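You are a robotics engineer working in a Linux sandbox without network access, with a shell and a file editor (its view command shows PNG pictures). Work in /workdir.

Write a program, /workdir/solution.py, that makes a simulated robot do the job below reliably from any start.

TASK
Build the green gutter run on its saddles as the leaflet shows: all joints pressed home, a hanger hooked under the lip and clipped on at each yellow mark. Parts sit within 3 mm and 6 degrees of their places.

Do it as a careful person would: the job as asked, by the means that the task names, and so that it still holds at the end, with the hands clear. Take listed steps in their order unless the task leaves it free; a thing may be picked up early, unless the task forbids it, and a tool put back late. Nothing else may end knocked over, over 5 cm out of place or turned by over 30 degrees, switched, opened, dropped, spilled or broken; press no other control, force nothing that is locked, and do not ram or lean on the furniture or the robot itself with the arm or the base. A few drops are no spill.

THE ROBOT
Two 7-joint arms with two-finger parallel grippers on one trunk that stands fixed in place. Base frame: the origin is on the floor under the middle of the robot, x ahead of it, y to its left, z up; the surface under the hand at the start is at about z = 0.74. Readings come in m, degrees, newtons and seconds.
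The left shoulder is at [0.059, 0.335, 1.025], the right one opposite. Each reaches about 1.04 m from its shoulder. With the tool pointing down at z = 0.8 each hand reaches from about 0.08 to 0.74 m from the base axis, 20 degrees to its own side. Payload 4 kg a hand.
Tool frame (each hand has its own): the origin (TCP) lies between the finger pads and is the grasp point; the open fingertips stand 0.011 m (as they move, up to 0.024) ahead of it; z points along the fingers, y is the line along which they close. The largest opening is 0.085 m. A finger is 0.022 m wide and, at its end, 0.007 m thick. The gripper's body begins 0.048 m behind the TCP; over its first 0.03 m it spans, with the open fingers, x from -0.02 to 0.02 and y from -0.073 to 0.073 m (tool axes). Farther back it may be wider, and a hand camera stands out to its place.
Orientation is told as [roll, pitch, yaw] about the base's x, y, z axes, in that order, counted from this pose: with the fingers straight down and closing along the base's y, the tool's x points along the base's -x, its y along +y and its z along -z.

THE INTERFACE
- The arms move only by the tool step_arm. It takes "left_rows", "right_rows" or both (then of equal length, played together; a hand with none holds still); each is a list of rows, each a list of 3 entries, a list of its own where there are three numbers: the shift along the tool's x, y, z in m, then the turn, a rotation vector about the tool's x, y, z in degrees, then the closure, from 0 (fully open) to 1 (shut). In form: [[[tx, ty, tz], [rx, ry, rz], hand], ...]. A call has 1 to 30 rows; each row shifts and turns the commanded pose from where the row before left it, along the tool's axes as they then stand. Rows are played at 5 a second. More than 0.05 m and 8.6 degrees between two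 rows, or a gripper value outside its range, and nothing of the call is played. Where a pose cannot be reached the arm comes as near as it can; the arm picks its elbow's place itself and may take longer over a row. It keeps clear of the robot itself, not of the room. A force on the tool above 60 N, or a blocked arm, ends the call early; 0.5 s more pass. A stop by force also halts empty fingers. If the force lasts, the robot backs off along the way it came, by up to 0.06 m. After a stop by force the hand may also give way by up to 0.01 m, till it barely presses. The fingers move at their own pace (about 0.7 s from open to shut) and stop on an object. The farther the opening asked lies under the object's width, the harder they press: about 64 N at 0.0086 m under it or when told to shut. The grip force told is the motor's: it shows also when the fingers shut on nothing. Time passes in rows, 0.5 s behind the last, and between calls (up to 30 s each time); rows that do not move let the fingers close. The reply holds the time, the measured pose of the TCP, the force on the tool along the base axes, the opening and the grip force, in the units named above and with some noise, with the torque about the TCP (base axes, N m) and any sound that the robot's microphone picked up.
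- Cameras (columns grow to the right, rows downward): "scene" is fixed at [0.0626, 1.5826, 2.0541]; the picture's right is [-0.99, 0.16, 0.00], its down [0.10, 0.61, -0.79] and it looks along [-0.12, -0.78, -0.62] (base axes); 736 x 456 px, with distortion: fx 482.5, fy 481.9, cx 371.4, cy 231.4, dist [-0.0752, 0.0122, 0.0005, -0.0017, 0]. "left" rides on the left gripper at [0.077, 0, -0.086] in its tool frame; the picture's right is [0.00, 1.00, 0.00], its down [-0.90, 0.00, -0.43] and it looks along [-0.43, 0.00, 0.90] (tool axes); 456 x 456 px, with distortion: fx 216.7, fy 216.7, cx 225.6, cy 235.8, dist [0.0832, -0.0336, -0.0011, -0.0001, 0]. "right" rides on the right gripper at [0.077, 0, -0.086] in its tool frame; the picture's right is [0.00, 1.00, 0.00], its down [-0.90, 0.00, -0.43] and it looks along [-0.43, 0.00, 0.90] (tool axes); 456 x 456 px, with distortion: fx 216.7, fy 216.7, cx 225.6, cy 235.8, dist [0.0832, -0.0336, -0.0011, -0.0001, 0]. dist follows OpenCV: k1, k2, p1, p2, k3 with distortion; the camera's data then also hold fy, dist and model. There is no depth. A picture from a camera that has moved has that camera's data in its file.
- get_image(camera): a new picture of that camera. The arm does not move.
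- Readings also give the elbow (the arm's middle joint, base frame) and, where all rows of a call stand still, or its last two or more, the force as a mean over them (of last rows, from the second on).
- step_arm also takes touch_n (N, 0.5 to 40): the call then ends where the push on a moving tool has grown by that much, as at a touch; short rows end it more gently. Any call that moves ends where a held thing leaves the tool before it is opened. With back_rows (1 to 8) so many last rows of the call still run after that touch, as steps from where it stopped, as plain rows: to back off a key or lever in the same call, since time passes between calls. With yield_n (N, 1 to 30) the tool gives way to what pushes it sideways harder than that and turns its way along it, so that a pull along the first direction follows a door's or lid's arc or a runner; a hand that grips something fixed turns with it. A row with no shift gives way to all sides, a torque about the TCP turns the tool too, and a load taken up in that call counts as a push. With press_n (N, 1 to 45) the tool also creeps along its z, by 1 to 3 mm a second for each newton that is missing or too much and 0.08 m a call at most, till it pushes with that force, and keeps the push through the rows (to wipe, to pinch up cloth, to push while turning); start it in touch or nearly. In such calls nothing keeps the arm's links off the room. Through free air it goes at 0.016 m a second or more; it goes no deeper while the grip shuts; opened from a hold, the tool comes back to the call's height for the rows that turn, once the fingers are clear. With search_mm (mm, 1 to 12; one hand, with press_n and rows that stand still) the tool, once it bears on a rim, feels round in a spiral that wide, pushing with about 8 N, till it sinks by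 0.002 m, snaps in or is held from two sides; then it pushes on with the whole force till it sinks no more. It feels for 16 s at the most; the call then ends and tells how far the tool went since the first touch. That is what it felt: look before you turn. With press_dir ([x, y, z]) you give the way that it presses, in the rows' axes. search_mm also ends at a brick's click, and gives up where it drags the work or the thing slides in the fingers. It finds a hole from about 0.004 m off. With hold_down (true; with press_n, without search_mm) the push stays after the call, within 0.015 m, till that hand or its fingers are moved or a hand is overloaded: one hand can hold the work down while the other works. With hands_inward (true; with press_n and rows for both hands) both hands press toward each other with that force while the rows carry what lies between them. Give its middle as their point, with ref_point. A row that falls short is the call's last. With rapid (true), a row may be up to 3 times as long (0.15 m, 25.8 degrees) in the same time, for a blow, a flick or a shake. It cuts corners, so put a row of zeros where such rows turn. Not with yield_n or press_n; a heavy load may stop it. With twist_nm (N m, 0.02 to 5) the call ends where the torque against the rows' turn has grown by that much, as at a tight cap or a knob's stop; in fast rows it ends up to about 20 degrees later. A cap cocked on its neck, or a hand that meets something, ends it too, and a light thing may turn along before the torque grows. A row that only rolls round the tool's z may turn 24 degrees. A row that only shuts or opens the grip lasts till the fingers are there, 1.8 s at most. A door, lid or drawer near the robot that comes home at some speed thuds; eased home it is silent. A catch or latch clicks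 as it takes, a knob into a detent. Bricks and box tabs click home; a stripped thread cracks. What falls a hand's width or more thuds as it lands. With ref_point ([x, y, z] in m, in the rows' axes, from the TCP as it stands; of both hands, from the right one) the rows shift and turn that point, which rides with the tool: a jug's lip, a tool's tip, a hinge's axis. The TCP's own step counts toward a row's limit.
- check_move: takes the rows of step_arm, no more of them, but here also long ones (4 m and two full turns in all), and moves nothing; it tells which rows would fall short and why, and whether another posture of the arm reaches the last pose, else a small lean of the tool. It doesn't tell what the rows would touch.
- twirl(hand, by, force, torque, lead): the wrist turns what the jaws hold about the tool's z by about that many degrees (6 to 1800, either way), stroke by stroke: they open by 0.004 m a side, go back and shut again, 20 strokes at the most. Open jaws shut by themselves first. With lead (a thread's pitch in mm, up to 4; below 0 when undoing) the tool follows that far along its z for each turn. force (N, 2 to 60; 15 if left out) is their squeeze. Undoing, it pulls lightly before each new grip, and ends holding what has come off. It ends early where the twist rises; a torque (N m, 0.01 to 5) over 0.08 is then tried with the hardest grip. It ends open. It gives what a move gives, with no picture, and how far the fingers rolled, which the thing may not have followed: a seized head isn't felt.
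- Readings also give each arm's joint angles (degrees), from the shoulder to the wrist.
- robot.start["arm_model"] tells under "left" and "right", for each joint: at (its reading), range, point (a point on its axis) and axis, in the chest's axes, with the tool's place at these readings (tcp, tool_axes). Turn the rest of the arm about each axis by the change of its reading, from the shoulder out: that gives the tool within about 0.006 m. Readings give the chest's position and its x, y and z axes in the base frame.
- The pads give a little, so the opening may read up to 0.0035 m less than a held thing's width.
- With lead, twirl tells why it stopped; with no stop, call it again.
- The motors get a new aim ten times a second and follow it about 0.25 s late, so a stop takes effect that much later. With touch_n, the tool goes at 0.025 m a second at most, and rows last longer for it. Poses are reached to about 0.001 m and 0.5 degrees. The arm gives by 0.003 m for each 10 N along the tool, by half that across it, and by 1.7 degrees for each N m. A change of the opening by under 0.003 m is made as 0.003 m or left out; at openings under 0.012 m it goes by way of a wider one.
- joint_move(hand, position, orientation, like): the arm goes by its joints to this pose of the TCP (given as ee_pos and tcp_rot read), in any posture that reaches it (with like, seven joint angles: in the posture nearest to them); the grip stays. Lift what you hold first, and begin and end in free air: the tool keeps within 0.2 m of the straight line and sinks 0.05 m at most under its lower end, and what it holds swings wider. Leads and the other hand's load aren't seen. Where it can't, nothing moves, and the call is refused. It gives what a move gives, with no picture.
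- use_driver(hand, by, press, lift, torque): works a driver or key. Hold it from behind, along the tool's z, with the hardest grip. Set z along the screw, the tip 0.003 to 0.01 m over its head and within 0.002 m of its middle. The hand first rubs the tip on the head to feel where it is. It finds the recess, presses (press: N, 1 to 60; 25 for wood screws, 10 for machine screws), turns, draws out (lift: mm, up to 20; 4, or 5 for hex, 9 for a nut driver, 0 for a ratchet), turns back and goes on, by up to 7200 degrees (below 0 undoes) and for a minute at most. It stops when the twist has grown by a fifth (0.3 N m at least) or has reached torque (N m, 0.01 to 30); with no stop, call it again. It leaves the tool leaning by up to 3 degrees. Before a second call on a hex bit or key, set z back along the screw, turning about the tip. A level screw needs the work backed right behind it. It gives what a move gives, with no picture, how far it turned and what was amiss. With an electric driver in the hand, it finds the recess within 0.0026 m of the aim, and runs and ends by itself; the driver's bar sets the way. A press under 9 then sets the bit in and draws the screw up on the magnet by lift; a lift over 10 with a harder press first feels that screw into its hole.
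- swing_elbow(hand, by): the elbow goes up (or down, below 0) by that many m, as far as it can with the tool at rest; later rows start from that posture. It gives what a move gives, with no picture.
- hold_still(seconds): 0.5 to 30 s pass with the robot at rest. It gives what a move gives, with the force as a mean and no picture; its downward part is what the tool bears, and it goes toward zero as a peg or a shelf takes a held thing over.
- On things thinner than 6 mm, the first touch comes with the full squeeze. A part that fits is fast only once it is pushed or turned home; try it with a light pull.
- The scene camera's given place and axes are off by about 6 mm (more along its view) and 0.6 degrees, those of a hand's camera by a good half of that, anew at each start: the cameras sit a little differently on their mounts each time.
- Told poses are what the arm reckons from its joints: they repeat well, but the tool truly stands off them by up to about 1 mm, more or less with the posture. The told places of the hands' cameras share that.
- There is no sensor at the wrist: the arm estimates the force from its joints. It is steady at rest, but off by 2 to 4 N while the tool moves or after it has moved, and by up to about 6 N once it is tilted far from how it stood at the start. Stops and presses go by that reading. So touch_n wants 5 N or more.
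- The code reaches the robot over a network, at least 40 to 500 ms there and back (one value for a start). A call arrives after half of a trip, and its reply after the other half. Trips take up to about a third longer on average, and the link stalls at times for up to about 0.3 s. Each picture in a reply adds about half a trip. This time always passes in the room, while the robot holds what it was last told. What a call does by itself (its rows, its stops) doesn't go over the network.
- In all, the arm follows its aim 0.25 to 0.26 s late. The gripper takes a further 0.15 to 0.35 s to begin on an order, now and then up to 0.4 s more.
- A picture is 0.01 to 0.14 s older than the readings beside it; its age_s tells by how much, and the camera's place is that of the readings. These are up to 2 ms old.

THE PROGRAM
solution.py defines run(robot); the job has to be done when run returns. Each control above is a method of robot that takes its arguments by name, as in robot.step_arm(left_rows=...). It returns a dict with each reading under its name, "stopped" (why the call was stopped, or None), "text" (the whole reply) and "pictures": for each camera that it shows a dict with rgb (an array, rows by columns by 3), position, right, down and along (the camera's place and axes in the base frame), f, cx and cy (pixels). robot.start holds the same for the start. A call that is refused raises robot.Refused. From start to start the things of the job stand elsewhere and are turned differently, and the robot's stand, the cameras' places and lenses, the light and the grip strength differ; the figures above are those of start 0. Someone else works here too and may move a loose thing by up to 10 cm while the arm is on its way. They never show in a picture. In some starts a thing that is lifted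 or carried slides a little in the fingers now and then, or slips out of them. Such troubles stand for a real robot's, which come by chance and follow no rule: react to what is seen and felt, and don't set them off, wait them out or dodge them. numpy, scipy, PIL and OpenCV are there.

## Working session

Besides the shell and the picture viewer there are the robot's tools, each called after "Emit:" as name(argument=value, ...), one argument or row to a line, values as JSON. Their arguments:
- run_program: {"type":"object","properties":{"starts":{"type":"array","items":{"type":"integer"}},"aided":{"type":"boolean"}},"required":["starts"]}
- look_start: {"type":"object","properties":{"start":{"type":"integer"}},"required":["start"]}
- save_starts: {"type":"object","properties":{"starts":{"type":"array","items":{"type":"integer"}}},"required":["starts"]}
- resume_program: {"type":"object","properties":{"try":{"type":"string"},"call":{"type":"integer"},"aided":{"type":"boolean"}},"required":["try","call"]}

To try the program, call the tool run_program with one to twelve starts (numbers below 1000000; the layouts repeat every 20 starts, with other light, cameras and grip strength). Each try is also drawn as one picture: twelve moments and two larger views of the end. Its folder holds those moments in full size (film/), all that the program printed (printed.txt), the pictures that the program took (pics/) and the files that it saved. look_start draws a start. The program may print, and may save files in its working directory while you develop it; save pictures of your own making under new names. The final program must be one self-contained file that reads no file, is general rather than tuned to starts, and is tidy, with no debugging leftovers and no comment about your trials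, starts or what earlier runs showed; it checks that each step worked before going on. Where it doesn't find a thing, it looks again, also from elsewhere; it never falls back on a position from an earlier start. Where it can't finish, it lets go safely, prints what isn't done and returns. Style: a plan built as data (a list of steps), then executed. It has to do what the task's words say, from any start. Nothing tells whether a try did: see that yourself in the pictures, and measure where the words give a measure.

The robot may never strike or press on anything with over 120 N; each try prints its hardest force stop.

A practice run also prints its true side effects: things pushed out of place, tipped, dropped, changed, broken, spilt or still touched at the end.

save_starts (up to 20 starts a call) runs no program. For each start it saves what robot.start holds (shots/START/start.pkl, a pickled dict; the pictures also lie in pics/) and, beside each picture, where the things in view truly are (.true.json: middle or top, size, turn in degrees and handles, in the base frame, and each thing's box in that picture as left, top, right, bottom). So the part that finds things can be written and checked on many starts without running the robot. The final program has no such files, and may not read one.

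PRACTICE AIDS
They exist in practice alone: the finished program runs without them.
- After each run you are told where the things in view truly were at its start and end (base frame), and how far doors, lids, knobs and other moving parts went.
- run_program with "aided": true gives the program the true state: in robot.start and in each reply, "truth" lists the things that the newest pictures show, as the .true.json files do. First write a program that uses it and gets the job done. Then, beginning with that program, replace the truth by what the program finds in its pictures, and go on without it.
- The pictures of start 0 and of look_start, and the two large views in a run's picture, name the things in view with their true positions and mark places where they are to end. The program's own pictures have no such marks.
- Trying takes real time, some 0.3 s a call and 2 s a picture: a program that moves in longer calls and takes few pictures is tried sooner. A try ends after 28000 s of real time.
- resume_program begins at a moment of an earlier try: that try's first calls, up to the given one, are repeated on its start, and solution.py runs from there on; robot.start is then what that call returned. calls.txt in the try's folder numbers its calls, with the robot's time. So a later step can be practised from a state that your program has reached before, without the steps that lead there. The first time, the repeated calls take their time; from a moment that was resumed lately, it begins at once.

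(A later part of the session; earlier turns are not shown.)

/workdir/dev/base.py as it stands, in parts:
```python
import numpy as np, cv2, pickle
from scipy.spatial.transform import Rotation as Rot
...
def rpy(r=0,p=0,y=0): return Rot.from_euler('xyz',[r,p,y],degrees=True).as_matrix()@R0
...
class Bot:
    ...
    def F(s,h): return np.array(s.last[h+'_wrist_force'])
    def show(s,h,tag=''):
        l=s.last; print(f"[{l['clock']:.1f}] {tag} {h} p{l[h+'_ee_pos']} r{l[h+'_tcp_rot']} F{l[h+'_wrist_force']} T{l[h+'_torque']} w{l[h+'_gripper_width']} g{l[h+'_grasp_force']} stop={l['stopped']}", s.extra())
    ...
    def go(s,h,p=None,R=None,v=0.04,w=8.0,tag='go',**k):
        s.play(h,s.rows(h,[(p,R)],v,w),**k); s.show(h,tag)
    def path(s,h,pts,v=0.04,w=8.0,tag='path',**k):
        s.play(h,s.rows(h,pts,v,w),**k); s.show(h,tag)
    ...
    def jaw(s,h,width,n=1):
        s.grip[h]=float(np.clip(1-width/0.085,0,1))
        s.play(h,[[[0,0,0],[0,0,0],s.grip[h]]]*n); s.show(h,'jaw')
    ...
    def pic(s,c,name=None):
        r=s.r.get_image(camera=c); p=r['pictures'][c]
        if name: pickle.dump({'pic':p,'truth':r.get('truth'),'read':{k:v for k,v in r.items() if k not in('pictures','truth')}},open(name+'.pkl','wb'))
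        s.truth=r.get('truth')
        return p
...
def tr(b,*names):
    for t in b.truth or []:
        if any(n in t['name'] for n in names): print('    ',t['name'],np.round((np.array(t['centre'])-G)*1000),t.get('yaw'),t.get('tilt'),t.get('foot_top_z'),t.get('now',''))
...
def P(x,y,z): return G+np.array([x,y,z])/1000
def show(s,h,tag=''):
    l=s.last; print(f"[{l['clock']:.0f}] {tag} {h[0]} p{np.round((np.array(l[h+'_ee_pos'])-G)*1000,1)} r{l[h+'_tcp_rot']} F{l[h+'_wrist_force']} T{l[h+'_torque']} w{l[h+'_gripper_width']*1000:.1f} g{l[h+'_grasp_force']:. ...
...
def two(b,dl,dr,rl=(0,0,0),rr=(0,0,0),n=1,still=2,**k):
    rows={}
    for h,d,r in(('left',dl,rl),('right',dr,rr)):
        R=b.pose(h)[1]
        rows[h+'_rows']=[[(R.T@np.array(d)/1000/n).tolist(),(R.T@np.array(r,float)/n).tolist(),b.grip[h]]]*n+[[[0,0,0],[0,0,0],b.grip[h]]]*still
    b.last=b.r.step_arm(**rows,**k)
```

Emit:
resume_program(
  try="013_start7",
  call=20,
  aided=true,
)

```text
start 7: the program ran to its end; ended at 69 s after 30 calls; force stops 0; side effects: none; picture: runs/014_start7/film.png
truly, at the start (base frame, m): long green gutter middle [0.52, 0.25, 0.833], turned -90.0 degrees; hidden hanger middle [0.357, 0.24, 0.773], turned -90.0 degrees; hidden hanger middle [0.357, 0.165, 0.773], turned -90.0 degrees; hidden hanger middle [0.357, 0.09, 0.773], turned -90.0 degrees; wire leaf strainer middle [0.346, 0.547, 0.789], turned 92.0 degrees; green slip joiner middle [0.357, -0.006, 0.799], turned 0.0 degrees; short green gutter middle [0.357, -0.18, 0.797], turned 0.0 degrees; green left-hand end cap middle [0.522, 0.518, 0.8], turned -180.0 degrees; green right-hand end cap middle [0.522, -0.215, 0.8], turned 0.0 degrees; drop outlet middle [0.354, 0.314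, 0.768], turned 157.0 degrees; clip middle [0.42, 0.09, 0.774], turned to -6.0 degrees (shut -6.0, open 25.0); gutter kit board middle [0.45, 0.15, 0.768], turned -90.0 degrees; orange crew t-shirt middle [0.783, -0.152, 0.784], its own corners (two of the hem, then the upper outer ends) [[0.877, -0.144, 0.743], [0.773, -0.171, 0.742], [0.864, -0.023, 0.752], [0.852, -0.212, 0.741]], the middle of its top edge [0.673, -0.12, 0.744], 12% lying open
truly, at the end (base frame, m): long green gutter middle [0.521, 0.25, 0.833], turned -90.0 degrees; hidden hanger middle [0.357, 0.24, 0.773], turned -90.0 degrees; hidden hanger middle [0.357, 0.165, 0.773], turned -90.0 degrees; hidden hanger middle [0.357, 0.09, 0.773], turned -90.0 degrees; wire leaf strainer middle [0.346, 0.547, 0.789], turned 92.0 degrees; green slip joiner middle [0.357, -0.006, 0.799], turned 0.0 degrees; short green gutter middle [0.357, -0.18, 0.797], turned 0.0 degrees; green left-hand end cap middle [0.522, 0.517, 0.8], turned -180.0 degrees; green right-hand end cap middle [0.522, -0.215, 0.8], turned 0.0 degrees; drop outlet middle [0.543, 0.27, 0.777], turned -112.0 degrees; gutter kit board middle [0.45, 0.15, 0.768], turned -90.0 degrees; clip middle [0.42, 0.09, 0.774], turned to -6.0 degrees (shut -6.0, open 25.0); gutter leaflet middle [0.871, 0.326, 0.873], turned -101.0 degrees; folded crew t-shirt middle [0.649, -0.464, 0.769], turned -89.0 degrees; folded crew t-shirt middle [0.666, -0.459, 0.749], turned -91.0 degrees
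truly, parts that move: clip turns from -6 (shut) to 25 (open) degrees: -6 at the start, -6 to -6 on the way, -6 at the end
-0.2, 179.8] F[0.7, -0.6, 1.5] T[0.23, 0.17, 0.15] w44.0 g0  
[48] push0 l p[21.3 19.5 33.8] r[0.2, -0.1, 179.8] F[0.5, -0.1, 1.2] T[0.11, 0.11, 0.09] w44.0 g0  
     drop outlet [ 22.  21. -10.] -112.0 0 [0.762, 0.795] 
[50] push1 l p[21.2 19.4 31.7] r[0.2, -0.1, 179.8] F[0.3, -0.4, 0.6] T[0.12, 0.05, 0.05] w44.0 g0  
[51] push2 l p[21.6 19.6 29.5] r[0.2, -0.1, 179.8] F[0.2, -0.7, 1.4] T[0.16, 0.04, 0.07] w44.0 g0  
[52] push3 l p[21.7 19.5 28.5] r[0.1, -0.1, 179.8] F[0.1, -0.5, 3.5] T[0.1, 0.06, 0.06] w44.0 g0  
     drop outlet [ 22.  21. -10.] -112.0 0 [0.762, 0.795] 
[53] push4 l p[22.  19.4 28.4] r[0.1, 0.0, 179.8] F[-0.5, -0.4, 7.0] T[0.1, 0.07, 0.06] w44.0 g0  
[54] push5 l p[22.  19.4 28.3] r[0.1, 0.1, 179.8] F[-0.4, -0.7, 10.3] T[0.11, 0.08, 0.06] w44.0 g1  
[56] push6 l p[22.1 19.4 28.2] r[0.1, 0.1, 179.8] F[-1.6, -0.5, 14.0] T[0.1, 0.1, 0.07] w44.4 g3  
     drop outlet [ 22.  20. -10.] -112.0 0 [0.762, 0.795] 
[57] push7 l p[22.2 19.4 28.1] r[0.1, 0.1, 179.8] F[-2.2, -0.4, 16.0] T[0.09, 0.11, 0.07] w44.4 g3  
[58] push8 l p[22.2 19.2 27.8] r[0.2, 0.2, 179.8] F[-3.2, -0.2, 19.6] T[0.11, 0.15, 0.07] w44.8 g3  
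[59] push9 l p[22.3 19.1 27.7] r[0.2, 0.2, 179.8] F[-4.4, 0.0, 23.4] T[0.1, 0.18, 0.07] w44.8 g5  
     drop outlet [ 23.  20. -10.] -112.0 0 [0.761, 0.794] 
[61] push10 l p[22.5 18.8 27.9] r[0.0, 0.2, 179.8] F[-6.3, -0.1, 26.9] T[0.1, 0.16, 0.03] w43.2 g11  
[62] push11 l p[22.7 18.7 27.9] r[-0.1, 0.2, 179.8] F[-7.4, 0.3, 30.0] T[0.1, 0.21, 0.04] w43.2 g12  
[63] push12 l p[22.3 19.  27.3] r[0.0, 0.2, 179.8] F[-8.7, 0.2, 33.8] T[0.17, 0.23, 0.09] w43.2 g11  heard: snap
     drop outlet [ 22.  20. -11.] -112.0 0 [0.76, 0.793] 
[64] push13 l p[22.4 19.  27.3] r[0.0, 0.2, 179.8] F[-9.0, 0.2, 36.4] T[0.19, 0.24, 0.06] w43.2 g11  
[66] push14 l p[22.5 18.9 27.2] r[0.0, 0.2, 179.8] F[-10.2, 0.5, 40.1] T[0.18, 0.27, 0.08] w43.2 g11  
[67] push15 l p[22.6 18.9 27.2] r[0.0, 0.3, 179.8] F[-11.4, 0.7, 43.8] T[0.19, 0.3, 0.07] w43.2 g11  
     drop outlet [ 23.  20. -11.] -112.0 0 [0.76, 0.793] 
[68] push16 l p[22.8 18.9 27.2] r[0.0, 0.4, 179.8] F[-11.2, 0.2, 47.0] T[0.2, 0.32, 0.07] w43.6 g11  
[69] go l p[21.7 19.7 71.7] r[-0.1, -0.2, 179.8] F[0.6, -1.3, -1.1] T[0.32, 0.18, 0.08] w44.0 g0 stopped in row 2 (left hand): the held thing left the tool; the commanded pose is now the measured one stopped in row 2 (left hand): the held thing left the tool; the commanded pose is now the measured one
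     drop outlet [ 23.  20. -11.] -112.0 0 [0.76, 0.793]
```

```bash
cd /workdir
cat > dev/e9.py <<'E'
def run(robot):
    b=Bot(robot)
    b.go('left',P(63,40,160),rpy(0,45,90)); b.jaw('left',0.03)
    b.go('left',P(63,40,62),v=0.02); b.jaw('left',0)
    jx=-163+66.5; jy=-256-27.5
    b.go('right',P(jx,jy,140),rpy(0,45,270)); b.jaw('right',0.02)
    b.go('right',P(jx,jy,-36+85),v=0.02); b.jaw('right',0)
    b.pic('right','a1'); tr(b,'joiner','long','short')
    b.path('right',[(P(jx,jy,130),None),(P(66.5,-160-27.5-36,130),None)],v=0.02)
    b.go('right',P(66.5,-160-27.5-36,85-5),v=0.01)
    b.pic('right','a2'); tr(b,'joiner','long')
E
cat dev/base.py dev/e9.py > solution.py
```

```text
(no output)
```

Emit:
resume_program(
  try="006_start7",
  call=2,
  aided=true,
)

```text
start 7: the program ran to its end; ended at 37 s after 12 calls; force stops 0; side effects: run long is still touched; run joiner is still touched; picture: runs/015_start7/film.png
truly, at the start (base frame, m): long green gutter middle [0.52, 0.25, 0.833], turned -90.0 degrees; hidden hanger middle [0.357, 0.24, 0.773], turned -90.0 degrees; hidden hanger middle [0.357, 0.165, 0.773], turned -90.0 degrees; hidden hanger middle [0.357, 0.09, 0.773], turned -90.0 degrees; wire leaf strainer middle [0.346, 0.547, 0.789], turned 92.0 degrees; green slip joiner middle [0.357, -0.006, 0.799], turned 0.0 degrees; short green gutter middle [0.357, -0.18, 0.797], turned 0.0 degrees; green left-hand end cap middle [0.522, 0.518, 0.8], turned -180.0 degrees; green right-hand end cap middle [0.522, -0.215, 0.8], turned 0.0 degrees; drop outlet middle [0.354, 0.314, 0.768], turned 157.0 degrees; clip middle [0.42, 0.09, 0.774], turned to -6.0 degrees (shut -6.0, open 25.0); gutter kit board middle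 [0.45, 0.15, 0.768], turned -90.0 degrees; orange crew t-shirt middle [0.783, -0.152, 0.784], its own corners (two of the hem, then the upper outer ends) [[0.877, -0.144, 0.743], [0.773, -0.171, 0.742], [0.864, -0.023, 0.752], [0.852, -0.212, 0.741]], the middle of its top edge [0.673, -0.12, 0.744], 12% lying open
truly, at the end (base frame, m): long green gutter middle [0.52, 0.25, 0.833], turned -90.0 degrees; hidden hanger middle [0.357, 0.24, 0.773], turned -90.0 degrees; hidden hanger middle [0.357, 0.165, 0.773], turned -90.0 degrees; hidden hanger middle [0.357, 0.09, 0.773], turned -90.0 degrees; wire leaf strainer middle [0.346, 0.547, 0.789], turned 92.0 degrees; green slip joiner middle [0.521, 0.056, 0.83], turned -2.0 degrees; short green gutter middle [0.357, -0.18, 0.797], turned 0.0 degrees; green left-hand end cap middle [0.522, 0.518, 0.8], turned -180.0 degrees; drop outlet middle [0.354, 0.314, 0.768], turned 157.0 degrees; clip middle [0.42, 0.09, 0.774], turned to -6.0 degrees (shut -6.0, open 25.0); gutter kit board middle [0.45, 0.15, 0.768], turned -90.0 degrees; orange crew t-shirt middle [0.783, -0.152, 0.784], its own corners (two of the hem, then the upper outer ends) [[0.877, -0.144, 0.743], [0.773, -0.171, 0.742], [0.864, -0.023, 0.752], [0.852, -0.212, 0.741]], the middle of its top edge [0.673, -0.12, 0.744], 12% lying open; gutter leaflet middle [0.871, 0.326, 0.873], turned -101.0 degrees
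truly, parts that move: clip turns from -6 (shut) to 25 (open) degrees: -6 at the start, -6 to -6 on the way, -6 at the end; clip turns from -6 (shut) to 25 (open) degrees: -6 at the start, -6 to -6 on the way, -6 at the end; clip turns from -6 (shut) to 25 (open) degrees: -6 at the start, -6 to -6 on the way, -6 at the end; clip turns from -6 (shut) to 25 (open) degrees: -6 at the start, -6 to -6 on the way, -6 at the end
[20] go l p[ 64.   40.3 160.1] r[-0.5, 45.2, 89.8] F[2.0, -1.0, -0.9] T[0.18, 0.14, -0.19] w85.2 g0  
[21] jaw l p[ 63.9  40.4 160.1] r[-0.5, 45.3, 89.8] F[2.0, -0.8, -0.6] T[0.17, 0.14, -0.2] w29.6 g0  
[23] go l p[63.7 40.6 65.8] r[-1.1, 44.1, 89.4] F[-1.2, 0.0, 8.3] T[1.09, -0.21, 0.1] w29.6 g0  
[24] jaw l p[63.2 40.7 65.3] r[-0.5, 43.7, 90.0] F[-0.1, 0.6, 7.4] T[1.02, 0.02, -0.01] w2.4 g46  
[27] go r p[ -96.9 -283.1  140.8] r[0.1, 45.1, -89.7] F[-0.7, -3.1, -2.2] T[0.56, 0.11, -0.14] w85.2 g0  
[29] jaw r p[ -97.2 -283.4  141.1] r[0.2, 45.2, -89.7] F[-0.8, -3.2, -2.2] T[0.58, 0.11, -0.15] w20.0 g0  
[31] go r p[ -96.4 -283.    48.8] r[0.1, 45.3, -89.8] F[-0.2, -0.6, -1.9] T[0.42, 0.16, -0.18] w20.0 g0  
[32] jaw r p[ -96.9 -283.    49.3] r[-0.4, 45.3, -90.2] F[-1.1, -2.2, -0.7] T[0.66, 0.34, -0.19] w2.8 g46  
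     long green gutter [ 0.  0. 45.] -90.0 0 [0.788, 0.878] 
     green slip joiner [-163. -254.   11.] -2.0 90 [0.752, 0.847] 
     short green gutter [-163. -430.    9.] 0.0 90 [0.752, 0.842] 
[36] path r p[  66.2 -223.   128.9] r[0.1, 45.1, -90.0] F[-0.1, -3.1, -2.4] T[0.55, 0.08, -0.13] w2.8 g46  
[37] go r p[  66.4 -223.7   80.6] r[0.1, 45.2, -90.2] F[0.5, -4.6, -1.6] T[0.7, 0.24, -0.06] w2.8 g46  
     long green gutter [ 0.  0. 45.] -90.0 0 [0.788, 0.878] 
     green slip joiner [   1. -194.   42.] -2.0 90 [0.782, 0.878]
```

```bash
cd /workdir; cat > dev/e9.py <<'E'
def run(robot):
    b=Bot(robot)
    two(b,(0,0,3),(0,0,0),rr=(0,0,2))
    two(b,(0,0,0),(0,26,0),n=8); b.show('right'); b.pic('right','a2'); tr(b,'joiner','long')
    for i in range(14):
        two(b,(0,-2*(i>1),0),(0,2.5,0)); b.show('right',f'push{i}')
        if i%3==1: b.show('left'); b.pic('right',f'b{i}'); tr(b,'joiner','long')
        if abs(b.F('right')[1])>53 or 'snap' in b.last['text'] or b.last['stopped']: break
    b.pic('right','a4'); tr(b,'joiner','long')
E
cat dev/base.py dev/e9.py > solution.py
```

```text
(no output)
```

Emit:
resume_program(
  try="015_start7",
  call=13,
  aided=true,
)

```text
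start 7: the program ran to its end; ended at 58 s after 23 calls; force stops 0; side effects: run long is still touched; run joiner is still touched; picture: runs/016_start7/film.png
truly, at the start (base frame, m): long green gutter middle [0.52, 0.25, 0.833], turned -90.0 degrees; hidden hanger middle [0.357, 0.24, 0.773], turned -90.0 degrees; hidden hanger middle [0.357, 0.165, 0.773], turned -90.0 degrees; hidden hanger middle [0.357, 0.09, 0.773], turned -90.0 degrees; wire leaf strainer middle [0.346, 0.547, 0.789], turned 92.0 degrees; green slip joiner middle [0.357, -0.006, 0.799], turned 0.0 degrees; short green gutter middle [0.357, -0.18, 0.797], turned 0.0 degrees; green left-hand end cap middle [0.522, 0.518, 0.8], turned -180.0 degrees; green right-hand end cap middle [0.522, -0.215, 0.8], turned 0.0 degrees; drop outlet middle [0.354, 0.314, 0.768], turned 157.0 degrees; clip middle [0.42, 0.09, 0.774], turned to -6.0 degrees (shut -6.0, open 25.0); gutter kit board middle [0.45, 0.15, 0.768], turned -90.0 degrees; orange crew t-shirt middle [0.783, -0.152, 0.784], its own corners (two of the hem, then the upper outer ends) [[0.877, -0.144, 0.743], [0.773, -0.171, 0.742], [0.864, -0.023, 0.752], [0.852, -0.212, 0.741]], the middle of its top edge [0.673, -0.12, 0.744], 12% lying open
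truly, at the end (base frame, m): long green gutter middle [0.522, 0.25, 0.833], turned -89.0 degrees; hidden hanger middle [0.357, 0.24, 0.773], turned -90.0 degrees; hidden hanger middle [0.357, 0.165, 0.773], turned -90.0 degrees; hidden hanger middle [0.357, 0.09, 0.773], turned -90.0 degrees; wire leaf strainer middle [0.346, 0.547, 0.789], turned 92.0 degrees; green slip joiner middle [0.524, 0.088, 0.828], turned 2.0 degrees; short green gutter middle [0.357, -0.18, 0.797], turned 0.0 degrees; green left-hand end cap middle [0.522, 0.518, 0.8], turned -180.0 degrees; drop outlet middle [0.354, 0.314, 0.768], turned 157.0 degrees; gutter kit board middle [0.45, 0.15, 0.768], turned -90.0 degrees; clip middle [0.42, 0.09, 0.774], turned to -6.0 degrees (shut -6.0, open 25.0); gutter leaflet middle [0.871, 0.326, 0.873], turned -101.0 degrees; orange crew t-shirt middle [0.783, -0.152, 0.784], its own corners (two of the hem, then the upper outer ends) [[0.877, -0.144, 0.743], [0.773, -0.171, 0.742], [0.864, -0.023, 0.752], [0.852, -0.212, 0.741]], the middle of its top edge [0.673, -0.12, 0.744], 12% lying open
truly, parts that move: clip turns from -6 (shut) to 25 (open) degrees: -6 at the start, -6 to -6 on the way, -6 at the end
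 -0.2, 1.3] T[0.59, -0.16, -0.14] w2.4 g46  
     long green gutter [ 0.  0. 46.] -90.0 0 [0.788, 0.88] 
     green slip joiner [   0. -166.   42.] 0.0 90 [0.782, 0.879] 
[44] push2 r p[  66.6 -190.7   80.9] r[0.2, 45.1, -87.7] F[0.7, -2.9, -2.6] T[0.67, -0.01, 0.07] w2.8 g46  
[46] push3 r p[  67.  -189.9   80.4] r[0.2, 44.9, -87.7] F[-0.6, -4.8, 0.0] T[0.21, -0.1, -0.05] w2.8 g46  
[47] push4 r p[  68.2 -189.4   80.6] r[0.1, 44.7, -87.7] F[-1.3, -9.9, -0.5] T[0.27, -0.22, -0.03] w2.8 g45  
[47]  l p[63.4 40.  65.5] r[-0.2, 43.8, 90.3] F[0.2, 6.3, 2.4] T[0.59, -0.12, 0.0] w2.4 g46  
     long green gutter [ 1. -1. 45.] -90.0 0 [0.788, 0.879] 
     green slip joiner [   2. -163.   42.] 1.0 89 [0.781, 0.878] 
[48] push5 r p[  68.6 -189.1   80.5] r[0.0, 44.6, -87.6] F[-0.9, -12.5, 0.8] T[0.13, -0.14, 0.1] w2.8 g46  
[49] push6 r p[  68.6 -188.5   80.2] r[-0.2, 44.6, -87.7] F[-1.0, -14.7, 0.7] T[0.28, -0.02, 0.18] w2.8 g46  
[50] push7 r p[  70.  -188.1   79.3] r[-0.2, 44.6, -87.7] F[-1.4, -17.3, -0.2] T[0.26, -0.04, 0.21] w2.8 g46  
[50]  l p[63.6 40.2 65.4] r[-0.2, 43.6, 90.5] F[0.3, 14.1, 1.3] T[0.52, -0.06, -0.1] w2.4 g46  
     long green gutter [ 1. -1. 45.] -89.0 0 [0.788, 0.878] 
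     green slip joiner [   3. -163.   41.] 2.0 89 [0.78, 0.877] 
[52] push8 r p[  70.3 -187.8   79.3] r[-0.2, 44.5, -87.8] F[-1.5, -21.7, -0.6] T[0.57, -0.01, 0.17] w2.8 g46  
[53] push9 r p[  70.8 -187.2   79.3] r[-0.2, 44.5, -87.8] F[-0.6, -23.3, -0.7] T[0.48, 0.11, 0.29] w2.8 g46  
[54] push10 r p[  70.9 -187.    79.2] r[-0.3, 44.5, -87.8] F[-3.0, -27.6, 0.2] T[0.52, 0.14, 0.33] w2.8 g46  
[54]  l p[64.3 41.2 65.4] r[-0.2, 43.5, 90.6] F[-1.2, 23.4, 2.8] T[0.46, -0.06, -0.08] w2.4 g46  
     long green gutter [ 2.  0. 45.] -89.0 0 [0.788, 0.878] 
     green slip joiner [   4. -163.   41.] 2.0 89 [0.78, 0.877] 
[55] push11 r p[  71. -187.   79.] r[-0.4, 44.5, -87.9] F[-4.6, -31.6, 0.8] T[0.59, 0.17, 0.35] w2.8 g46  
[56] push12 r p[  71.2 -187.    78.9] r[-0.6, 44.5, -88.0] F[-6.1, -35.2, 1.5] T[0.63, 0.22, 0.37] w2.8 g46  
[58] push13 r p[  71.5 -186.7   78.6] r[-0.8, 44.5, -88.3] F[-6.7, -38.7, 1.3] T[0.65, 0.26, 0.4] w2.8 g46  
[58]  l p[64.3 41.4 65.4] r[-0.1, 43.4, 90.8] F[-1.4, 30.5, 3.3] T[0.3, 0.07, -0.31] w2.4 g46  
     long green gutter [ 2.  0. 45.] -89.0 0 [0.788, 0.878] 
     green slip joiner [   4. -162.   40.] 2.0 90 [0.781, 0.876] 
     long green gutter [ 2.  0. 45.] -89.0 0 [0.788, 0.878] 
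     green slip joiner [   4. -162.   40.] 2.0 90 [0.781, 0.876]
```

```bash
cd /workdir; cat > dev/e9.py <<'E'
def run(robot):
    b=Bot(robot)
    seq=[((0,-2,0),(-3,2,3),(0,0,0)),((0,0,0),(-3,0,3),(0,0,-1)),((0,0,0),(0,0,0),(0,0,-1.5)),((0,0,0),(0,0,0),(0,0,-1.5)),((0,0,0),(0,0,0),(0,0,-1.5)),((0,-3,0),(0,3,0),(0,0,0)),((0,-3,0),(0,3,0),(0,0,0))]
    for i,(dl,dr,rr) in enumerate(seq):
        two(b,dl,dr,rr=rr,n=2); b.show('right',f'push{i}')
        b.pic('right',f'b{i}'); tr(b,'joiner','long')
        if abs(b.F('right')[1])>55 or 'snap' in b.last['text'] or b.last['stopped']: break
    b.show('left')
E
cat dev/base.py dev/e9.py > solution.py; tail -2 runs/016_start7/calls.txt
```

```text
35 57.8 s get_image
36 57.9 s get_image
```

Emit:
resume_program(
  try="016_start7",
  call=35,
  aided=true,
)

```text
start 7: the program ran to its end; ended at 68 s after 14 calls; force stops 0; side effects: run long is still touched; run joiner is still touched; picture: runs/017_start7/film.png
truly, at the start (base frame, m): long green gutter middle [0.52, 0.25, 0.833], turned -90.0 degrees; hidden hanger middle [0.357, 0.24, 0.773], turned -90.0 degrees; hidden hanger middle [0.357, 0.165, 0.773], turned -90.0 degrees; hidden hanger middle [0.357, 0.09, 0.773], turned -90.0 degrees; wire leaf strainer middle [0.346, 0.547, 0.789], turned 92.0 degrees; green slip joiner middle [0.357, -0.006, 0.799], turned 0.0 degrees; short green gutter middle [0.357, -0.18, 0.797], turned 0.0 degrees; green left-hand end cap middle [0.522, 0.518, 0.8], turned -180.0 degrees; green right-hand end cap middle [0.522, -0.215, 0.8], turned 0.0 degrees; drop outlet middle [0.354, 0.314, 0.768], turned 157.0 degrees; clip middle [0.42, 0.09, 0.774], turned to -6.0 degrees (shut -6.0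, open 25.0); gutter kit board middle [0.45, 0.15, 0.768], turned -90.0 degrees; orange crew t-shirt middle [0.783, -0.152, 0.784], its own corners (two of the hem, then the upper outer ends) [[0.877, -0.144, 0.743], [0.773, -0.171, 0.742], [0.864, -0.023, 0.752], [0.852, -0.212, 0.741]], the middle of its top edge [0.673, -0.12, 0.744], 12% lying open
truly, at the end (base frame, m): long green gutter middle [0.523, 0.252, 0.834], turned -90.0 degrees; hidden hanger middle [0.357, 0.24, 0.773], turned -90.0 degrees; hidden hanger middle [0.357, 0.165, 0.773], turned -90.0 degrees; hidden hanger middle [0.357, 0.09, 0.773], turned -90.0 degrees; wire leaf strainer middle [0.346, 0.547, 0.789], turned 92.0 degrees; green slip joiner middle [0.523, 0.09, 0.831], turned 0.0 degrees; short green gutter middle [0.357, -0.18, 0.797], turned 0.0 degrees; green left-hand end cap middle [0.522, 0.518, 0.8], turned -180.0 degrees; drop outlet middle [0.354, 0.314, 0.768], turned 157.0 degrees; gutter kit board middle [0.45, 0.15, 0.768], turned -90.0 degrees; gutter leaflet middle [0.871, 0.326, 0.873], turned -101.0 degrees; orange crew t-shirt middle [0.783, -0.152, 0.784], its own corners (two of the hem, then the upper outer ends) [[0.877, -0.144, 0.743], [0.773, -0.171, 0.742], [0.864, -0.023, 0.752], [0.852, -0.212, 0.741]], the middle of its top edge [0.673, -0.12, 0.744], 12% lying open
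truly, parts that move: clip turns from -6 (shut) to 25 (open) degrees: -6 at the start, -6 to -6 on the way, -6 at the end
[59] push0 r p[  71.5 -186.5   79. ] r[-0.7, 44.2, -88.4] F[-3.1, -38.6, -3.1] T[0.71, 0.2, 0.37] w2.8 g46  
     long green gutter [ 2.  1. 45.] -89.0 0 [0.788, 0.878] 
     green slip joiner [   4. -162.   41.] 2.0 90 [0.781, 0.876] 
[61] push1 r p[  69.6 -186.1   81.7] r[-0.5, 43.7, -89.2] F[1.7, -36.2, -4.1] T[0.32, 0.51, 0.71] w3.2 g46  
     long green gutter [ 2.  1. 46.] -90.0 1 [0.787, 0.881] 
     green slip joiner [   3. -161.   43.] 1.0 89 [0.783, 0.879] 
[62] push2 r p[  68.8 -186.2   81.7] r[-0.5, 43.5, -90.4] F[1.4, -37.5, -2.1] T[0.24, 0.46, 0.94] w3.2 g46  
     long green gutter [ 2.  1. 46.] -90.0 1 [0.788, 0.88] 
     green slip joiner [   3. -161.   43.] 1.0 89 [0.782, 0.879] 
[64] push3 r p[  68.2 -186.1   81.8] r[-0.5, 43.5, -91.4] F[-1.2, -38.3, -3.6] T[0.5, 0.21, 0.94] w3.6 g47  
     long green gutter [ 2.  2. 46.] -90.0 1 [0.788, 0.88] 
     green slip joiner [   2. -160.   43.] 0.0 89 [0.782, 0.879] 
[65] push4 r p[  67.4 -186.1   82. ] r[-0.4, 43.5, -92.5] F[-0.8, -35.3, -4.4] T[0.16, 0.31, 1.13] w4.0 g47  
     long green gutter [ 2.  2. 46.] -90.0 1 [0.788, 0.88] 
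     green slip joiner [   1. -160.   43.] 0.0 89 [0.782, 0.879] 
[66] push5 r p[  69.2 -185.4   82. ] r[-0.5, 43.4, -92.8] F[-0.6, -40.4, -3.1] T[0.43, 0.39, 1.23] w4.4 g48  
     long green gutter [ 3.  2. 46.] -90.0 1 [0.788, 0.88] 
     green slip joiner [   3. -160.   43.] 0.0 89 [0.782, 0.88] 
[68] push6 r p[  69.2 -185.4   82.1] r[-0.5, 43.4, -92.9] F[-1.9, -44.2, -2.9] T[0.49, 0.38, 1.24] w4.4 g48  
     long green gutter [ 3.  2. 46.] -90.0 1 [0.788, 0.88] 
     green slip joiner [   3. -160.   43.] 0.0 89 [0.782, 0.88] 
[68]  l p[65.7 41.9 66.4] r[-0.3, 43.1, 90.6] F[-1.0, 41.8, 5.0] T[0.18, 0.1, -0.62] w2.4 g46
```

```bash
cd /workdir
cat > dev/e10.py <<'E'
def run(robot):
    b=Bot(robot)
    b.go('right',P(63,-90,160),rpy(0,45,270)); b.jaw('right',0.03)
    b.go('right',P(63,-90,72),v=0.02); b.jaw('right',0)
    b.go('left',P(2,274,120),rpy(0,0,180)); b.jaw('left',0.02)
    b.go('left',P(2,274,-36+60),v=0.02); b.jaw('left',0)
    b.pic('left','a1'); tr(b,'left-hand','long')
    b.path('left',[(P(2,274,55),None),(P(0.5,185,55),None)],v=0.02)
    b.pic('left','a2'); tr(b,'left-hand','long')
    b.go('left',P(0.5,168,55),v=0.004)
    for i in range(15):
        two(b,(0,-2.5,0),(0,2*(i>1),0)); b.show('left',f'push{i}')
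        if i%4==1: b.show('right'); b.pic('right',f'b{i}'); tr(b,'left-hand','long')
        if abs(b.F('right')[1])>53 or 'snap' in b.last['text'] or b.last['stopped']: break
    b.pic('left','a4'); tr(b,'left-hand','long')
E
cat dev/base.py dev/e10.py > solution.py
```

```text
(no output)
```

Emit:
resume_program(
  try="006_start7",
  call=2,
  aided=true,
)

```text
start 7: the program ran to its end; ended at 47 s after 23 calls; force stops 0; side effects: run long is still touched; run left is still touched; picture: runs/018_start7/film.png
truly, at the start (base frame, m): long green gutter middle [0.52, 0.25, 0.833], turned -90.0 degrees; hidden hanger middle [0.357, 0.24, 0.773], turned -90.0 degrees; hidden hanger middle [0.357, 0.165, 0.773], turned -90.0 degrees; hidden hanger middle [0.357, 0.09, 0.773], turned -90.0 degrees; wire leaf strainer middle [0.346, 0.547, 0.789], turned 92.0 degrees; green slip joiner middle [0.357, -0.006, 0.799], turned 0.0 degrees; short green gutter middle [0.357, -0.18, 0.797], turned 0.0 degrees; green left-hand end cap middle [0.522, 0.518, 0.8], turned -180.0 degrees; green right-hand end cap middle [0.522, -0.215, 0.8], turned 0.0 degrees; drop outlet middle [0.354, 0.314, 0.768], turned 157.0 degrees; clip middle [0.42, 0.09, 0.774], turned to -6.0 degrees (shut -6.0, open 25.0); gutter kit board middle [0.45, 0.15, 0.768], turned -90.0 degrees; orange crew t-shirt middle [0.783, -0.152, 0.784], its own corners (two of the hem, then the upper outer ends) [[0.877, -0.144, 0.743], [0.773, -0.171, 0.742], [0.864, -0.023, 0.752], [0.852, -0.212, 0.741]], the middle of its top edge [0.673, -0.12, 0.744], 12% lying open
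truly, at the end (base frame, m): long green gutter middle [0.521, 0.249, 0.833], turned -89.0 degrees; hidden hanger middle [0.357, 0.24, 0.773], turned -90.0 degrees; hidden hanger middle [0.357, 0.165, 0.773], turned -90.0 degrees; hidden hanger middle [0.357, 0.09, 0.773], turned -90.0 degrees; wire leaf strainer middle [0.346, 0.547, 0.789], turned 92.0 degrees; green slip joiner middle [0.357, -0.006, 0.799], turned 0.0 degrees; short green gutter middle [0.357, -0.18, 0.797], turned 0.0 degrees; green left-hand end cap middle [0.519, 0.405, 0.831], turned -179.0 degrees; drop outlet middle [0.354, 0.314, 0.768], turned 157.0 degrees; gutter kit board middle [0.45, 0.15, 0.768], turned -90.0 degrees; gutter leaflet middle [0.871, 0.326, 0.873], turned -101.0 degrees; orange crew t-shirt middle [0.783, -0.152, 0.784], its own corners (two of the hem, then the upper outer ends) [[0.877, -0.144, 0.743], [0.773, -0.171, 0.742], [0.864, -0.023, 0.752], [0.852, -0.212, 0.741]], the middle of its top edge [0.673, -0.12, 0.744], 12% lying open
truly, parts that move: clip turns from -6 (shut) to 25 (open) degrees: -6 at the start, -6 to -6 on the way, -6 at the end
 -90.3] F[-0.5, -1.4, -2.9] T[0.35, 0.05, -0.09] w30.4 g0  
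[25] jaw r p[ 63.3 -90.7  71.8] r[0.0, 45.4, -90.2] F[0.1, -2.7, -2.7] T[0.34, -0.07, -0.12] w2.4 g47  
[28] go l p[  2.5 273.7 119.8] r[-0.1, 0.2, 179.9] F[0.8, -0.2, 0.3] T[0.18, 0.29, 0.11] w85.2 g0  
[30] jaw l p[  2.6 273.7 119.7] r[-0.1, 0.2, 179.9] F[0.1, -0.6, -0.6] T[0.22, 0.13, 0.12] w20.0 g0  
[32] go l p[  1.9 274.3  24.3] r[-0.1, 0.1, 179.9] F[0.2, -0.2, 1.0] T[0.07, 0.08, 0.1] w20.0 g0  
[33] jaw l p[  2.  272.9  24.9] r[0.1, 0.2, 180.0] F[0.3, -2.3, 0.9] T[-0.1, 0.17, 0.28] w2.4 g46  
     long green gutter [ 1.  1. 45.] -90.0 0 [0.788, 0.878] 
     green left-hand end cap [  2. 267.  12.] -180.0 90 [0.752, 0.847] 
[35] path l p[  0.3 186.6  55.4] r[-0.2, 0.2, 179.9] F[0.6, 1.8, -0.1] T[-0.26, 0.16, -0.03] w2.4 g47  
     long green gutter [ 1.  0. 45.] -90.0 0 [0.788, 0.878] 
     green left-hand end cap [  0. 180.  42.] 180.0 90 [0.783, 0.878] 
[37] go l p[  0.8 167.4  53.9] r[-0.1, 0.2, 179.9] F[1.5, 1.0, -0.6] T[-0.15, 0.5, 0.14] w2.4 g46  
[38] push0 l p[  1.  165.   55.6] r[-0.1, 0.3, 179.9] F[1.9, 0.5, 2.4] T[-0.11, 0.32, 0.01] w2.4 g46  
[39] push1 l p[  0.6 162.8  55.5] r[-0.1, 0.2, 179.9] F[1.6, 3.2, 2.2] T[-0.29, 0.27, 0.0] w2.4 g46  
[39]  r p[ 63.3 -91.   71.7] r[-0.1, 45.4, -90.2] F[0.5, -1.6, -0.2] T[-0.11, 0.12, -0.2] w2.4 g46  
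     long green gutter [ 0.  0. 45.] -90.0 0 [0.788, 0.878] 
     green left-hand end cap [  0. 157.  43.] 180.0 90 [0.783, 0.878] 
[40] push2 l p[  0.3 162.5  55.5] r[-0.2, 0.2, -179.9] F[1.8, 6.3, 2.0] T[-0.27, 0.3, 0.08] w2.4 g46  
[42] push3 l p[1.000e-01 1.624e+02 5.550e+01] r[-0.3, 0.2, -179.7] F[1.5, 8.4, 1.6] T[-0.25, 0.28, 0.11] w2.4 g46  
[43] push4 l p[-1.00e-01  1.62e+02  5.56e+01] r[-0.4, 0.2, -179.5] F[0.4, 12.0, 2.0] T[-0.26, 0.27, 0.17] w2.4 g46  
[44] push5 l p[ -0.3 161.8  55.6] r[-0.5, 0.2, -179.4] F[0.2, 15.1, 1.9] T[-0.23, 0.26, 0.2] w2.4 g46  
[44]  r p[ 65.7 -90.7  71.4] r[0.0, 45.3, -89.7] F[-0.9, -15.9, -0.6] T[0.74, 0.08, 0.19] w2.4 g47  
     long green gutter [ 2. -1. 45.] -89.0 0 [0.788, 0.878] 
     green left-hand end cap [  0. 156.  43.] -179.0 90 [0.783, 0.878] 
[45] push6 l p[ -0.2 161.5  55.6] r[-0.7, 0.2, -179.3] F[0.2, 18.0, 1.8] T[-0.21, 0.27, 0.13] w2.4 g46  
[46] push7 l p[ -0.8 160.6  56.1] r[-0.6, 0.2, -179.2] F[1.5, 19.3, 2.3] T[-0.19, 0.41, 0.19] w2.4 g46  heard: snap
     long green gutter [ 1. -1. 45.] -89.0 0 [0.788, 0.878] 
     green left-hand end cap [ -1. 155.  43.] -179.0 90 [0.784, 0.879]
```

```bash
cd /workdir
cat > dev/e9.py <<'E'
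def run(robot):
    b=Bot(robot)
    seq=[((0,0,0),(-5,0,0),(0,0,0))]*7
    for i,(dl,dr,rr) in enumerate(seq):
        two(b,dl,dr,rr=rr,n=2); b.show('right',f'push{i}')
        b.pic('right',f'b{i}'); tr(b,'joiner','long')
        if abs(b.F('right')[1])>55 or 'snap' in b.last['text'] or b.last['stopped']: break
    b.show('left')
E
cat dev/base.py dev/e9.py > solution.py; tail -2 runs/017_start7/calls.txt
```

```text
48 67.9 s step_arm
49 68.0 s get_image
```

Emit:
resume_program(
  try="017_start7",
  call=48,
  aided=true,
)

```text
start 7: the program ran to its end; ended at 76 s after 10 calls; force stops 0; side effects: run long is still touched; run joiner is still touched; picture: runs/019_start7/film.png
truly, at the start (base frame, m): long green gutter middle [0.52, 0.25, 0.833], turned -90.0 degrees; hidden hanger middle [0.357, 0.24, 0.773], turned -90.0 degrees; hidden hanger middle [0.357, 0.165, 0.773], turned -90.0 degrees; hidden hanger middle [0.357, 0.09, 0.773], turned -90.0 degrees; wire leaf strainer middle [0.346, 0.547, 0.789], turned 92.0 degrees; green slip joiner middle [0.357, -0.006, 0.799], turned 0.0 degrees; short green gutter middle [0.357, -0.18, 0.797], turned 0.0 degrees; green left-hand end cap middle [0.522, 0.518, 0.8], turned -180.0 degrees; green right-hand end cap middle [0.522, -0.215, 0.8], turned 0.0 degrees; drop outlet middle [0.354, 0.314, 0.768], turned 157.0 degrees; clip middle [0.42, 0.09, 0.774], turned to -6.0 degrees (shut -6.0, open 25.0); gutter kit board middle [0.45, 0.15, 0.768], turned -90.0 degrees; orange crew t-shirt middle [0.783, -0.152, 0.784], its own corners (two of the hem, then the upper outer ends) [[0.877, -0.144, 0.743], [0.773, -0.171, 0.742], [0.864, -0.023, 0.752], [0.852, -0.212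, 0.741]], the middle of its top edge [0.673, -0.12, 0.744], 12% lying open
truly, at the end (base frame, m): long green gutter middle [0.521, 0.256, 0.834], turned -91.0 degrees; hidden hanger middle [0.357, 0.24, 0.773], turned -90.0 degrees; hidden hanger middle [0.357, 0.165, 0.773], turned -90.0 degrees; hidden hanger middle [0.357, 0.09, 0.773], turned -90.0 degrees; wire leaf strainer middle [0.346, 0.547, 0.789], turned 92.0 degrees; green slip joiner middle [0.518, 0.092, 0.831], turned -3.0 degrees; short green gutter middle [0.357, -0.18, 0.797], turned 0.0 degrees; green left-hand end cap middle [0.522, 0.517, 0.8], turned -180.0 degrees; drop outlet middle [0.354, 0.314, 0.768], turned 157.0 degrees; gutter kit board middle [0.45, 0.15, 0.768], turned -90.0 degrees; gutter leaflet middle [0.871, 0.326, 0.873], turned -101.0 degrees; orange crew t-shirt middle [0.783, -0.152, 0.784], its own corners (two of the hem, then the upper outer ends) [[0.877, -0.144, 0.743], [0.773, -0.171, 0.742], [0.864, -0.023, 0.752], [0.852, -0.212, 0.741]], the middle of its top edge [0.673, -0.12, 0.744], 12% lying open
truly, parts that move: clip turns from -6 (shut) to 25 (open) degrees: -6 at the start, -6 to -6 on the way, -6 at the end
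[69] push0 r p[  66.5 -185.6   82.6] r[-0.4, 43.3, -93.0] F[0.5, -45.8, -3.7] T[0.7, 0.41, 1.19] w4.4 g47  
     long green gutter [ 2.  2. 46.] -90.0 1 [0.787, 0.881] 
     green slip joiner [   1. -159.   43.] 0.0 89 [0.782, 0.88] 
[71] push1 r p[  64.5 -185.    82.9] r[-0.1, 43.5, -93.0] F[6.1, -41.1, -3.8] T[0.78, 0.51, 1.19] w4.0 g47  
     long green gutter [ 1.  3. 46.] -91.0 1 [0.787, 0.881] 
     green slip joiner [  -1. -158.   44.] -1.0 89 [0.783, 0.88] 
[72] push2 r p[  64.  -184.6   83.4] r[0.5, 43.8, -93.3] F[12.0, -36.3, -2.7] T[-0.04, 0.35, 0.97] w4.4 g47  
     long green gutter [ 1.  3. 46.] -91.0 1 [0.787, 0.882] 
     green slip joiner [  -1. -158.   44.] -1.0 89 [0.783, 0.881] 
[74] push3 r p[  63.4 -184.3   84.4] r[0.9, 44.1, -93.5] F[17.3, -38.3, -4.1] T[0.82, 0.36, 0.86] w4.4 g48  
     long green gutter [ 1.  3. 47.] -91.0 1 [0.787, 0.882] 
     green slip joiner [  -1. -158.   44.] -1.0 89 [0.782, 0.882] 
[76] push4 r p[  61.6 -186.8   83.8] r[0.9, 43.7, -92.6] F[-0.5, -6.7, -2.1] T[0.24, 0.31, 0.57] w3.2 g46 stopped in row 4 (right hand): the arm was blocked; the commanded pose is now the measured one stops so far: 1 | stopped in row 4 (right hand): the arm was blocked; the commanded pose is now the measured one
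     long green gutter [ 1.  6. 46.] -91.0 1 [0.787, 0.882] 
     green slip joiner [  -2. -158.   43.] -3.0 89 [0.782, 0.881] 
[76]  l p[63.5 44.5 67.8] r[-1.3, 42.4, 88.7] F[-0.2, 3.6, 1.4] T[0.22, -0.35, -0.12] w2.4 g46 stopped in row 4 (right hand): the arm was blocked; the commanded pose is now the measured one stops so far: 1 | stopped in row 4 (right hand): the arm was blocked; the commanded pose is now the measured one
```

```bash
cd /workdir; sed -e 's/P(2,274/P(52,273/g; s/P(0.5,1/P(50.5,1/g; s/range(15)/range(18)/; s/i%4==1/i%6==3/' dev/e10.py > dev/e11.py; sed -i 's/^import numpy as np, cv2, pickle/import numpy as np, cv2, pickle\nnp.set_printoptions(suppress=True)/' dev/base.py; cat dev/base.py dev/e11.py > solution.py
```

```text
(no output)
```

Emit:
resume_program(
  try="006_start7",
  call=2,
  aided=true,
)

```text
start 7: the program ran to its end; ended at 47 s after 23 calls; force stops 0; side effects: run long is still touched; run left is still touched; picture: runs/020_start7/film.png
truly, at the start (base frame, m): long green gutter middle [0.52, 0.25, 0.833], turned -90.0 degrees; hidden hanger middle [0.357, 0.24, 0.773], turned -90.0 degrees; hidden hanger middle [0.357, 0.165, 0.773], turned -90.0 degrees; hidden hanger middle [0.357, 0.09, 0.773], turned -90.0 degrees; wire leaf strainer middle [0.346, 0.547, 0.789], turned 92.0 degrees; green slip joiner middle [0.357, -0.006, 0.799], turned 0.0 degrees; short green gutter middle [0.357, -0.18, 0.797], turned 0.0 degrees; green left-hand end cap middle [0.522, 0.518, 0.8], turned -180.0 degrees; green right-hand end cap middle [0.522, -0.215, 0.8], turned 0.0 degrees; drop outlet middle [0.354, 0.314, 0.768], turned 157.0 degrees; clip middle [0.42, 0.09, 0.774], turned to -6.0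 degrees (shut -6.0, open 25.0); gutter kit board middle [0.45, 0.15, 0.768], turned -90.0 degrees; orange crew t-shirt middle [0.783, -0.152, 0.784], its own corners (two of the hem, then the upper outer ends) [[0.877, -0.144, 0.743], [0.773, -0.171, 0.742], [0.864, -0.023, 0.752], [0.852, -0.212, 0.741]], the middle of its top edge [0.673, -0.12, 0.744], 12% lying open
truly, at the end (base frame, m): long green gutter middle [0.523, 0.249, 0.834], turned -90.0 degrees; hidden hanger middle [0.357, 0.24, 0.773], turned -90.0 degrees; hidden hanger middle [0.357, 0.165, 0.773], turned -90.0 degrees; hidden hanger middle [0.357, 0.09, 0.773], turned -90.0 degrees; wire leaf strainer middle [0.346, 0.547, 0.789], turned 92.0 degrees; green slip joiner middle [0.357, -0.006, 0.799], turned 0.0 degrees; short green gutter middle [0.357, -0.18, 0.797], turned 0.0 degrees; green left-hand end cap middle [0.521, 0.405, 0.832], turned -180.0 degrees; drop outlet middle [0.354, 0.314, 0.768], turned 157.0 degrees; gutter kit board middle [0.45, 0.15, 0.768], turned -90.0 degrees; gutter leaflet middle [0.871, 0.326, 0.873], turned -101.0 degrees; orange crew t-shirt middle [0.783, -0.152, 0.784], its own corners (two of the hem, then the upper outer ends) [[0.877, -0.144, 0.743], [0.773, -0.171, 0.742], [0.864, -0.023, 0.752], [0.852, -0.212, 0.741]], the middle of its top edge [0.673, -0.12, 0.744], 12% lying open
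truly, parts that move: clip turns from -6 (shut) to 25 (open) degrees: -6 at the start, -6 to -6 on the way, -6 at the end
] jaw r p[ 63.1 -89.5 161.5] r[-0.1, 45.4, -90.3] F[0.2, -1.8, -1.3] T[0.48, 0.01, -0.03] w30.4 g0  
[23] go r p[ 63.2 -90.7  71.6] r[-0.2, 45.4, -90.3] F[-0.5, -1.4, -2.9] T[0.35, 0.05, -0.09] w30.4 g0  
[25] jaw r p[ 63.3 -90.7  71.8] r[0.0, 45.4, -90.2] F[0.1, -2.7, -2.7] T[0.34, -0.07, -0.12] w2.4 g47  
[28] go l p[ 53.3 271.9 121.2] r[-0.2, 0.2, 179.9] F[0.4, 0.1, -0.1] T[0.16, 0.2, 0.05] w85.2 g0  
[30] jaw l p[ 52.8 273.5 120.4] r[-0.1, 0.2, 180.0] F[1.1, -1.3, -0.8] T[0.34, 0.22, 0.08] w20.0 g0  
[32] go l p[ 51.6 272.8  24. ] r[-0.2, 0.2, 179.9] F[0.6, 0.2, 0.8] T[0.05, 0.12, 0.11] w20.0 g0  
[33] jaw l p[ 51.3 272.7  23.8] r[-0.1, 0.1, 180.0] F[0.4, 0.0, 1.0] T[0.07, 0.15, 0.1] w2.4 g46  
     long green gutter [ 1.  1. 45.] -90.0 0 [0.788, 0.878] 
     green left-hand end cap [  2. 266.  12.] 180.0 90 [0.752, 0.847] 
[35] path l p[ 50.5 185.2  54.8] r[-0.2, 0.2, 179.9] F[0.8, 0.7, 0.0] T[-0.06, 0.4, 0.2] w2.4 g46  
     long green gutter [ 1.  1. 45.] -90.0 0 [0.788, 0.878] 
     green left-hand end cap [  1. 179.  43.] 180.0 90 [0.783, 0.878] 
[36] go l p[ 50.4 170.1  55.1] r[-0.1, 0.2, 180.0] F[1.2, 5.2, -0.7] T[-0.24, 0.38, 0.19] w2.4 g46  
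[38] push0 l p[ 50.2 168.4  55.2] r[-0.1, 0.2, 180.0] F[0.6, 5.6, -1.3] T[0.02, 0.2, 0.1] w2.4 g46  
[39] push1 l p[ 50.6 167.6  55. ] r[-0.1, 0.3, -180.0] F[0.2, 6.6, -0.2] T[-0.11, 0.21, 0.06] w2.4 g45  
[40] push2 l p[ 50.7 167.2  55.2] r[-0.1, 0.3, -179.8] F[-0.1, 10.6, -1.2] T[-0.29, 0.16, 0.03] w2.4 g46  
[41] push3 l p[ 50.3 167.2  55.1] r[-0.1, 0.3, -179.6] F[0.6, 13.1, -1.0] T[-0.36, 0.24, 0.07] w2.4 g46  
[41]  r p[ 65.2 -93.9  71.7] r[-0.1, 45.2, -90.1] F[0.3, -14.5, -1.0] T[0.72, 0.23, -0.06] w2.4 g47  
     long green gutter [ 2. -3. 45.] -90.0 0 [0.788, 0.878] 
     green left-hand end cap [  1. 160.  43.] -179.0 90 [0.784, 0.879] 
[42] push4 l p[ 50.2 166.6  55.2] r[-0.1, 0.3, -179.5] F[0.5, 15.4, -1.5] T[-0.36, 0.2, 0.09] w2.4 g46  
[44] push5 l p[ 50.6 166.4  55.2] r[-0.1, 0.3, -179.3] F[-0.2, 18.7, -1.1] T[-0.41, 0.11, 0.07] w2.4 g46  
[45] push6 l p[ 50.1 166.1  55.3] r[-0.1, 0.3, -179.2] F[0.4, 21.0, -0.9] T[-0.46, 0.16, 0.08] w2.4 g46  
[46] push7 l p[ 50.6 165.6  55.5] r[0.0, 0.3, -179.0] F[0.8, 24.5, -1.4] T[-0.61, 0.25, 0.13] w2.8 g46  
[47] push8 l p[ 49.7 161.   55.6] r[-0.6, 0.5, -179.4] F[0.4, 21.2, -0.8] T[-0.19, 0.13, -0.15] w2.4 g46  heard: snap
     long green gutter [ 3. -1. 46.] -90.0 1 [0.788, 0.879] 
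     green left-hand end cap [  1. 155.  44.] -180.0 90 [0.784, 0.88]
```

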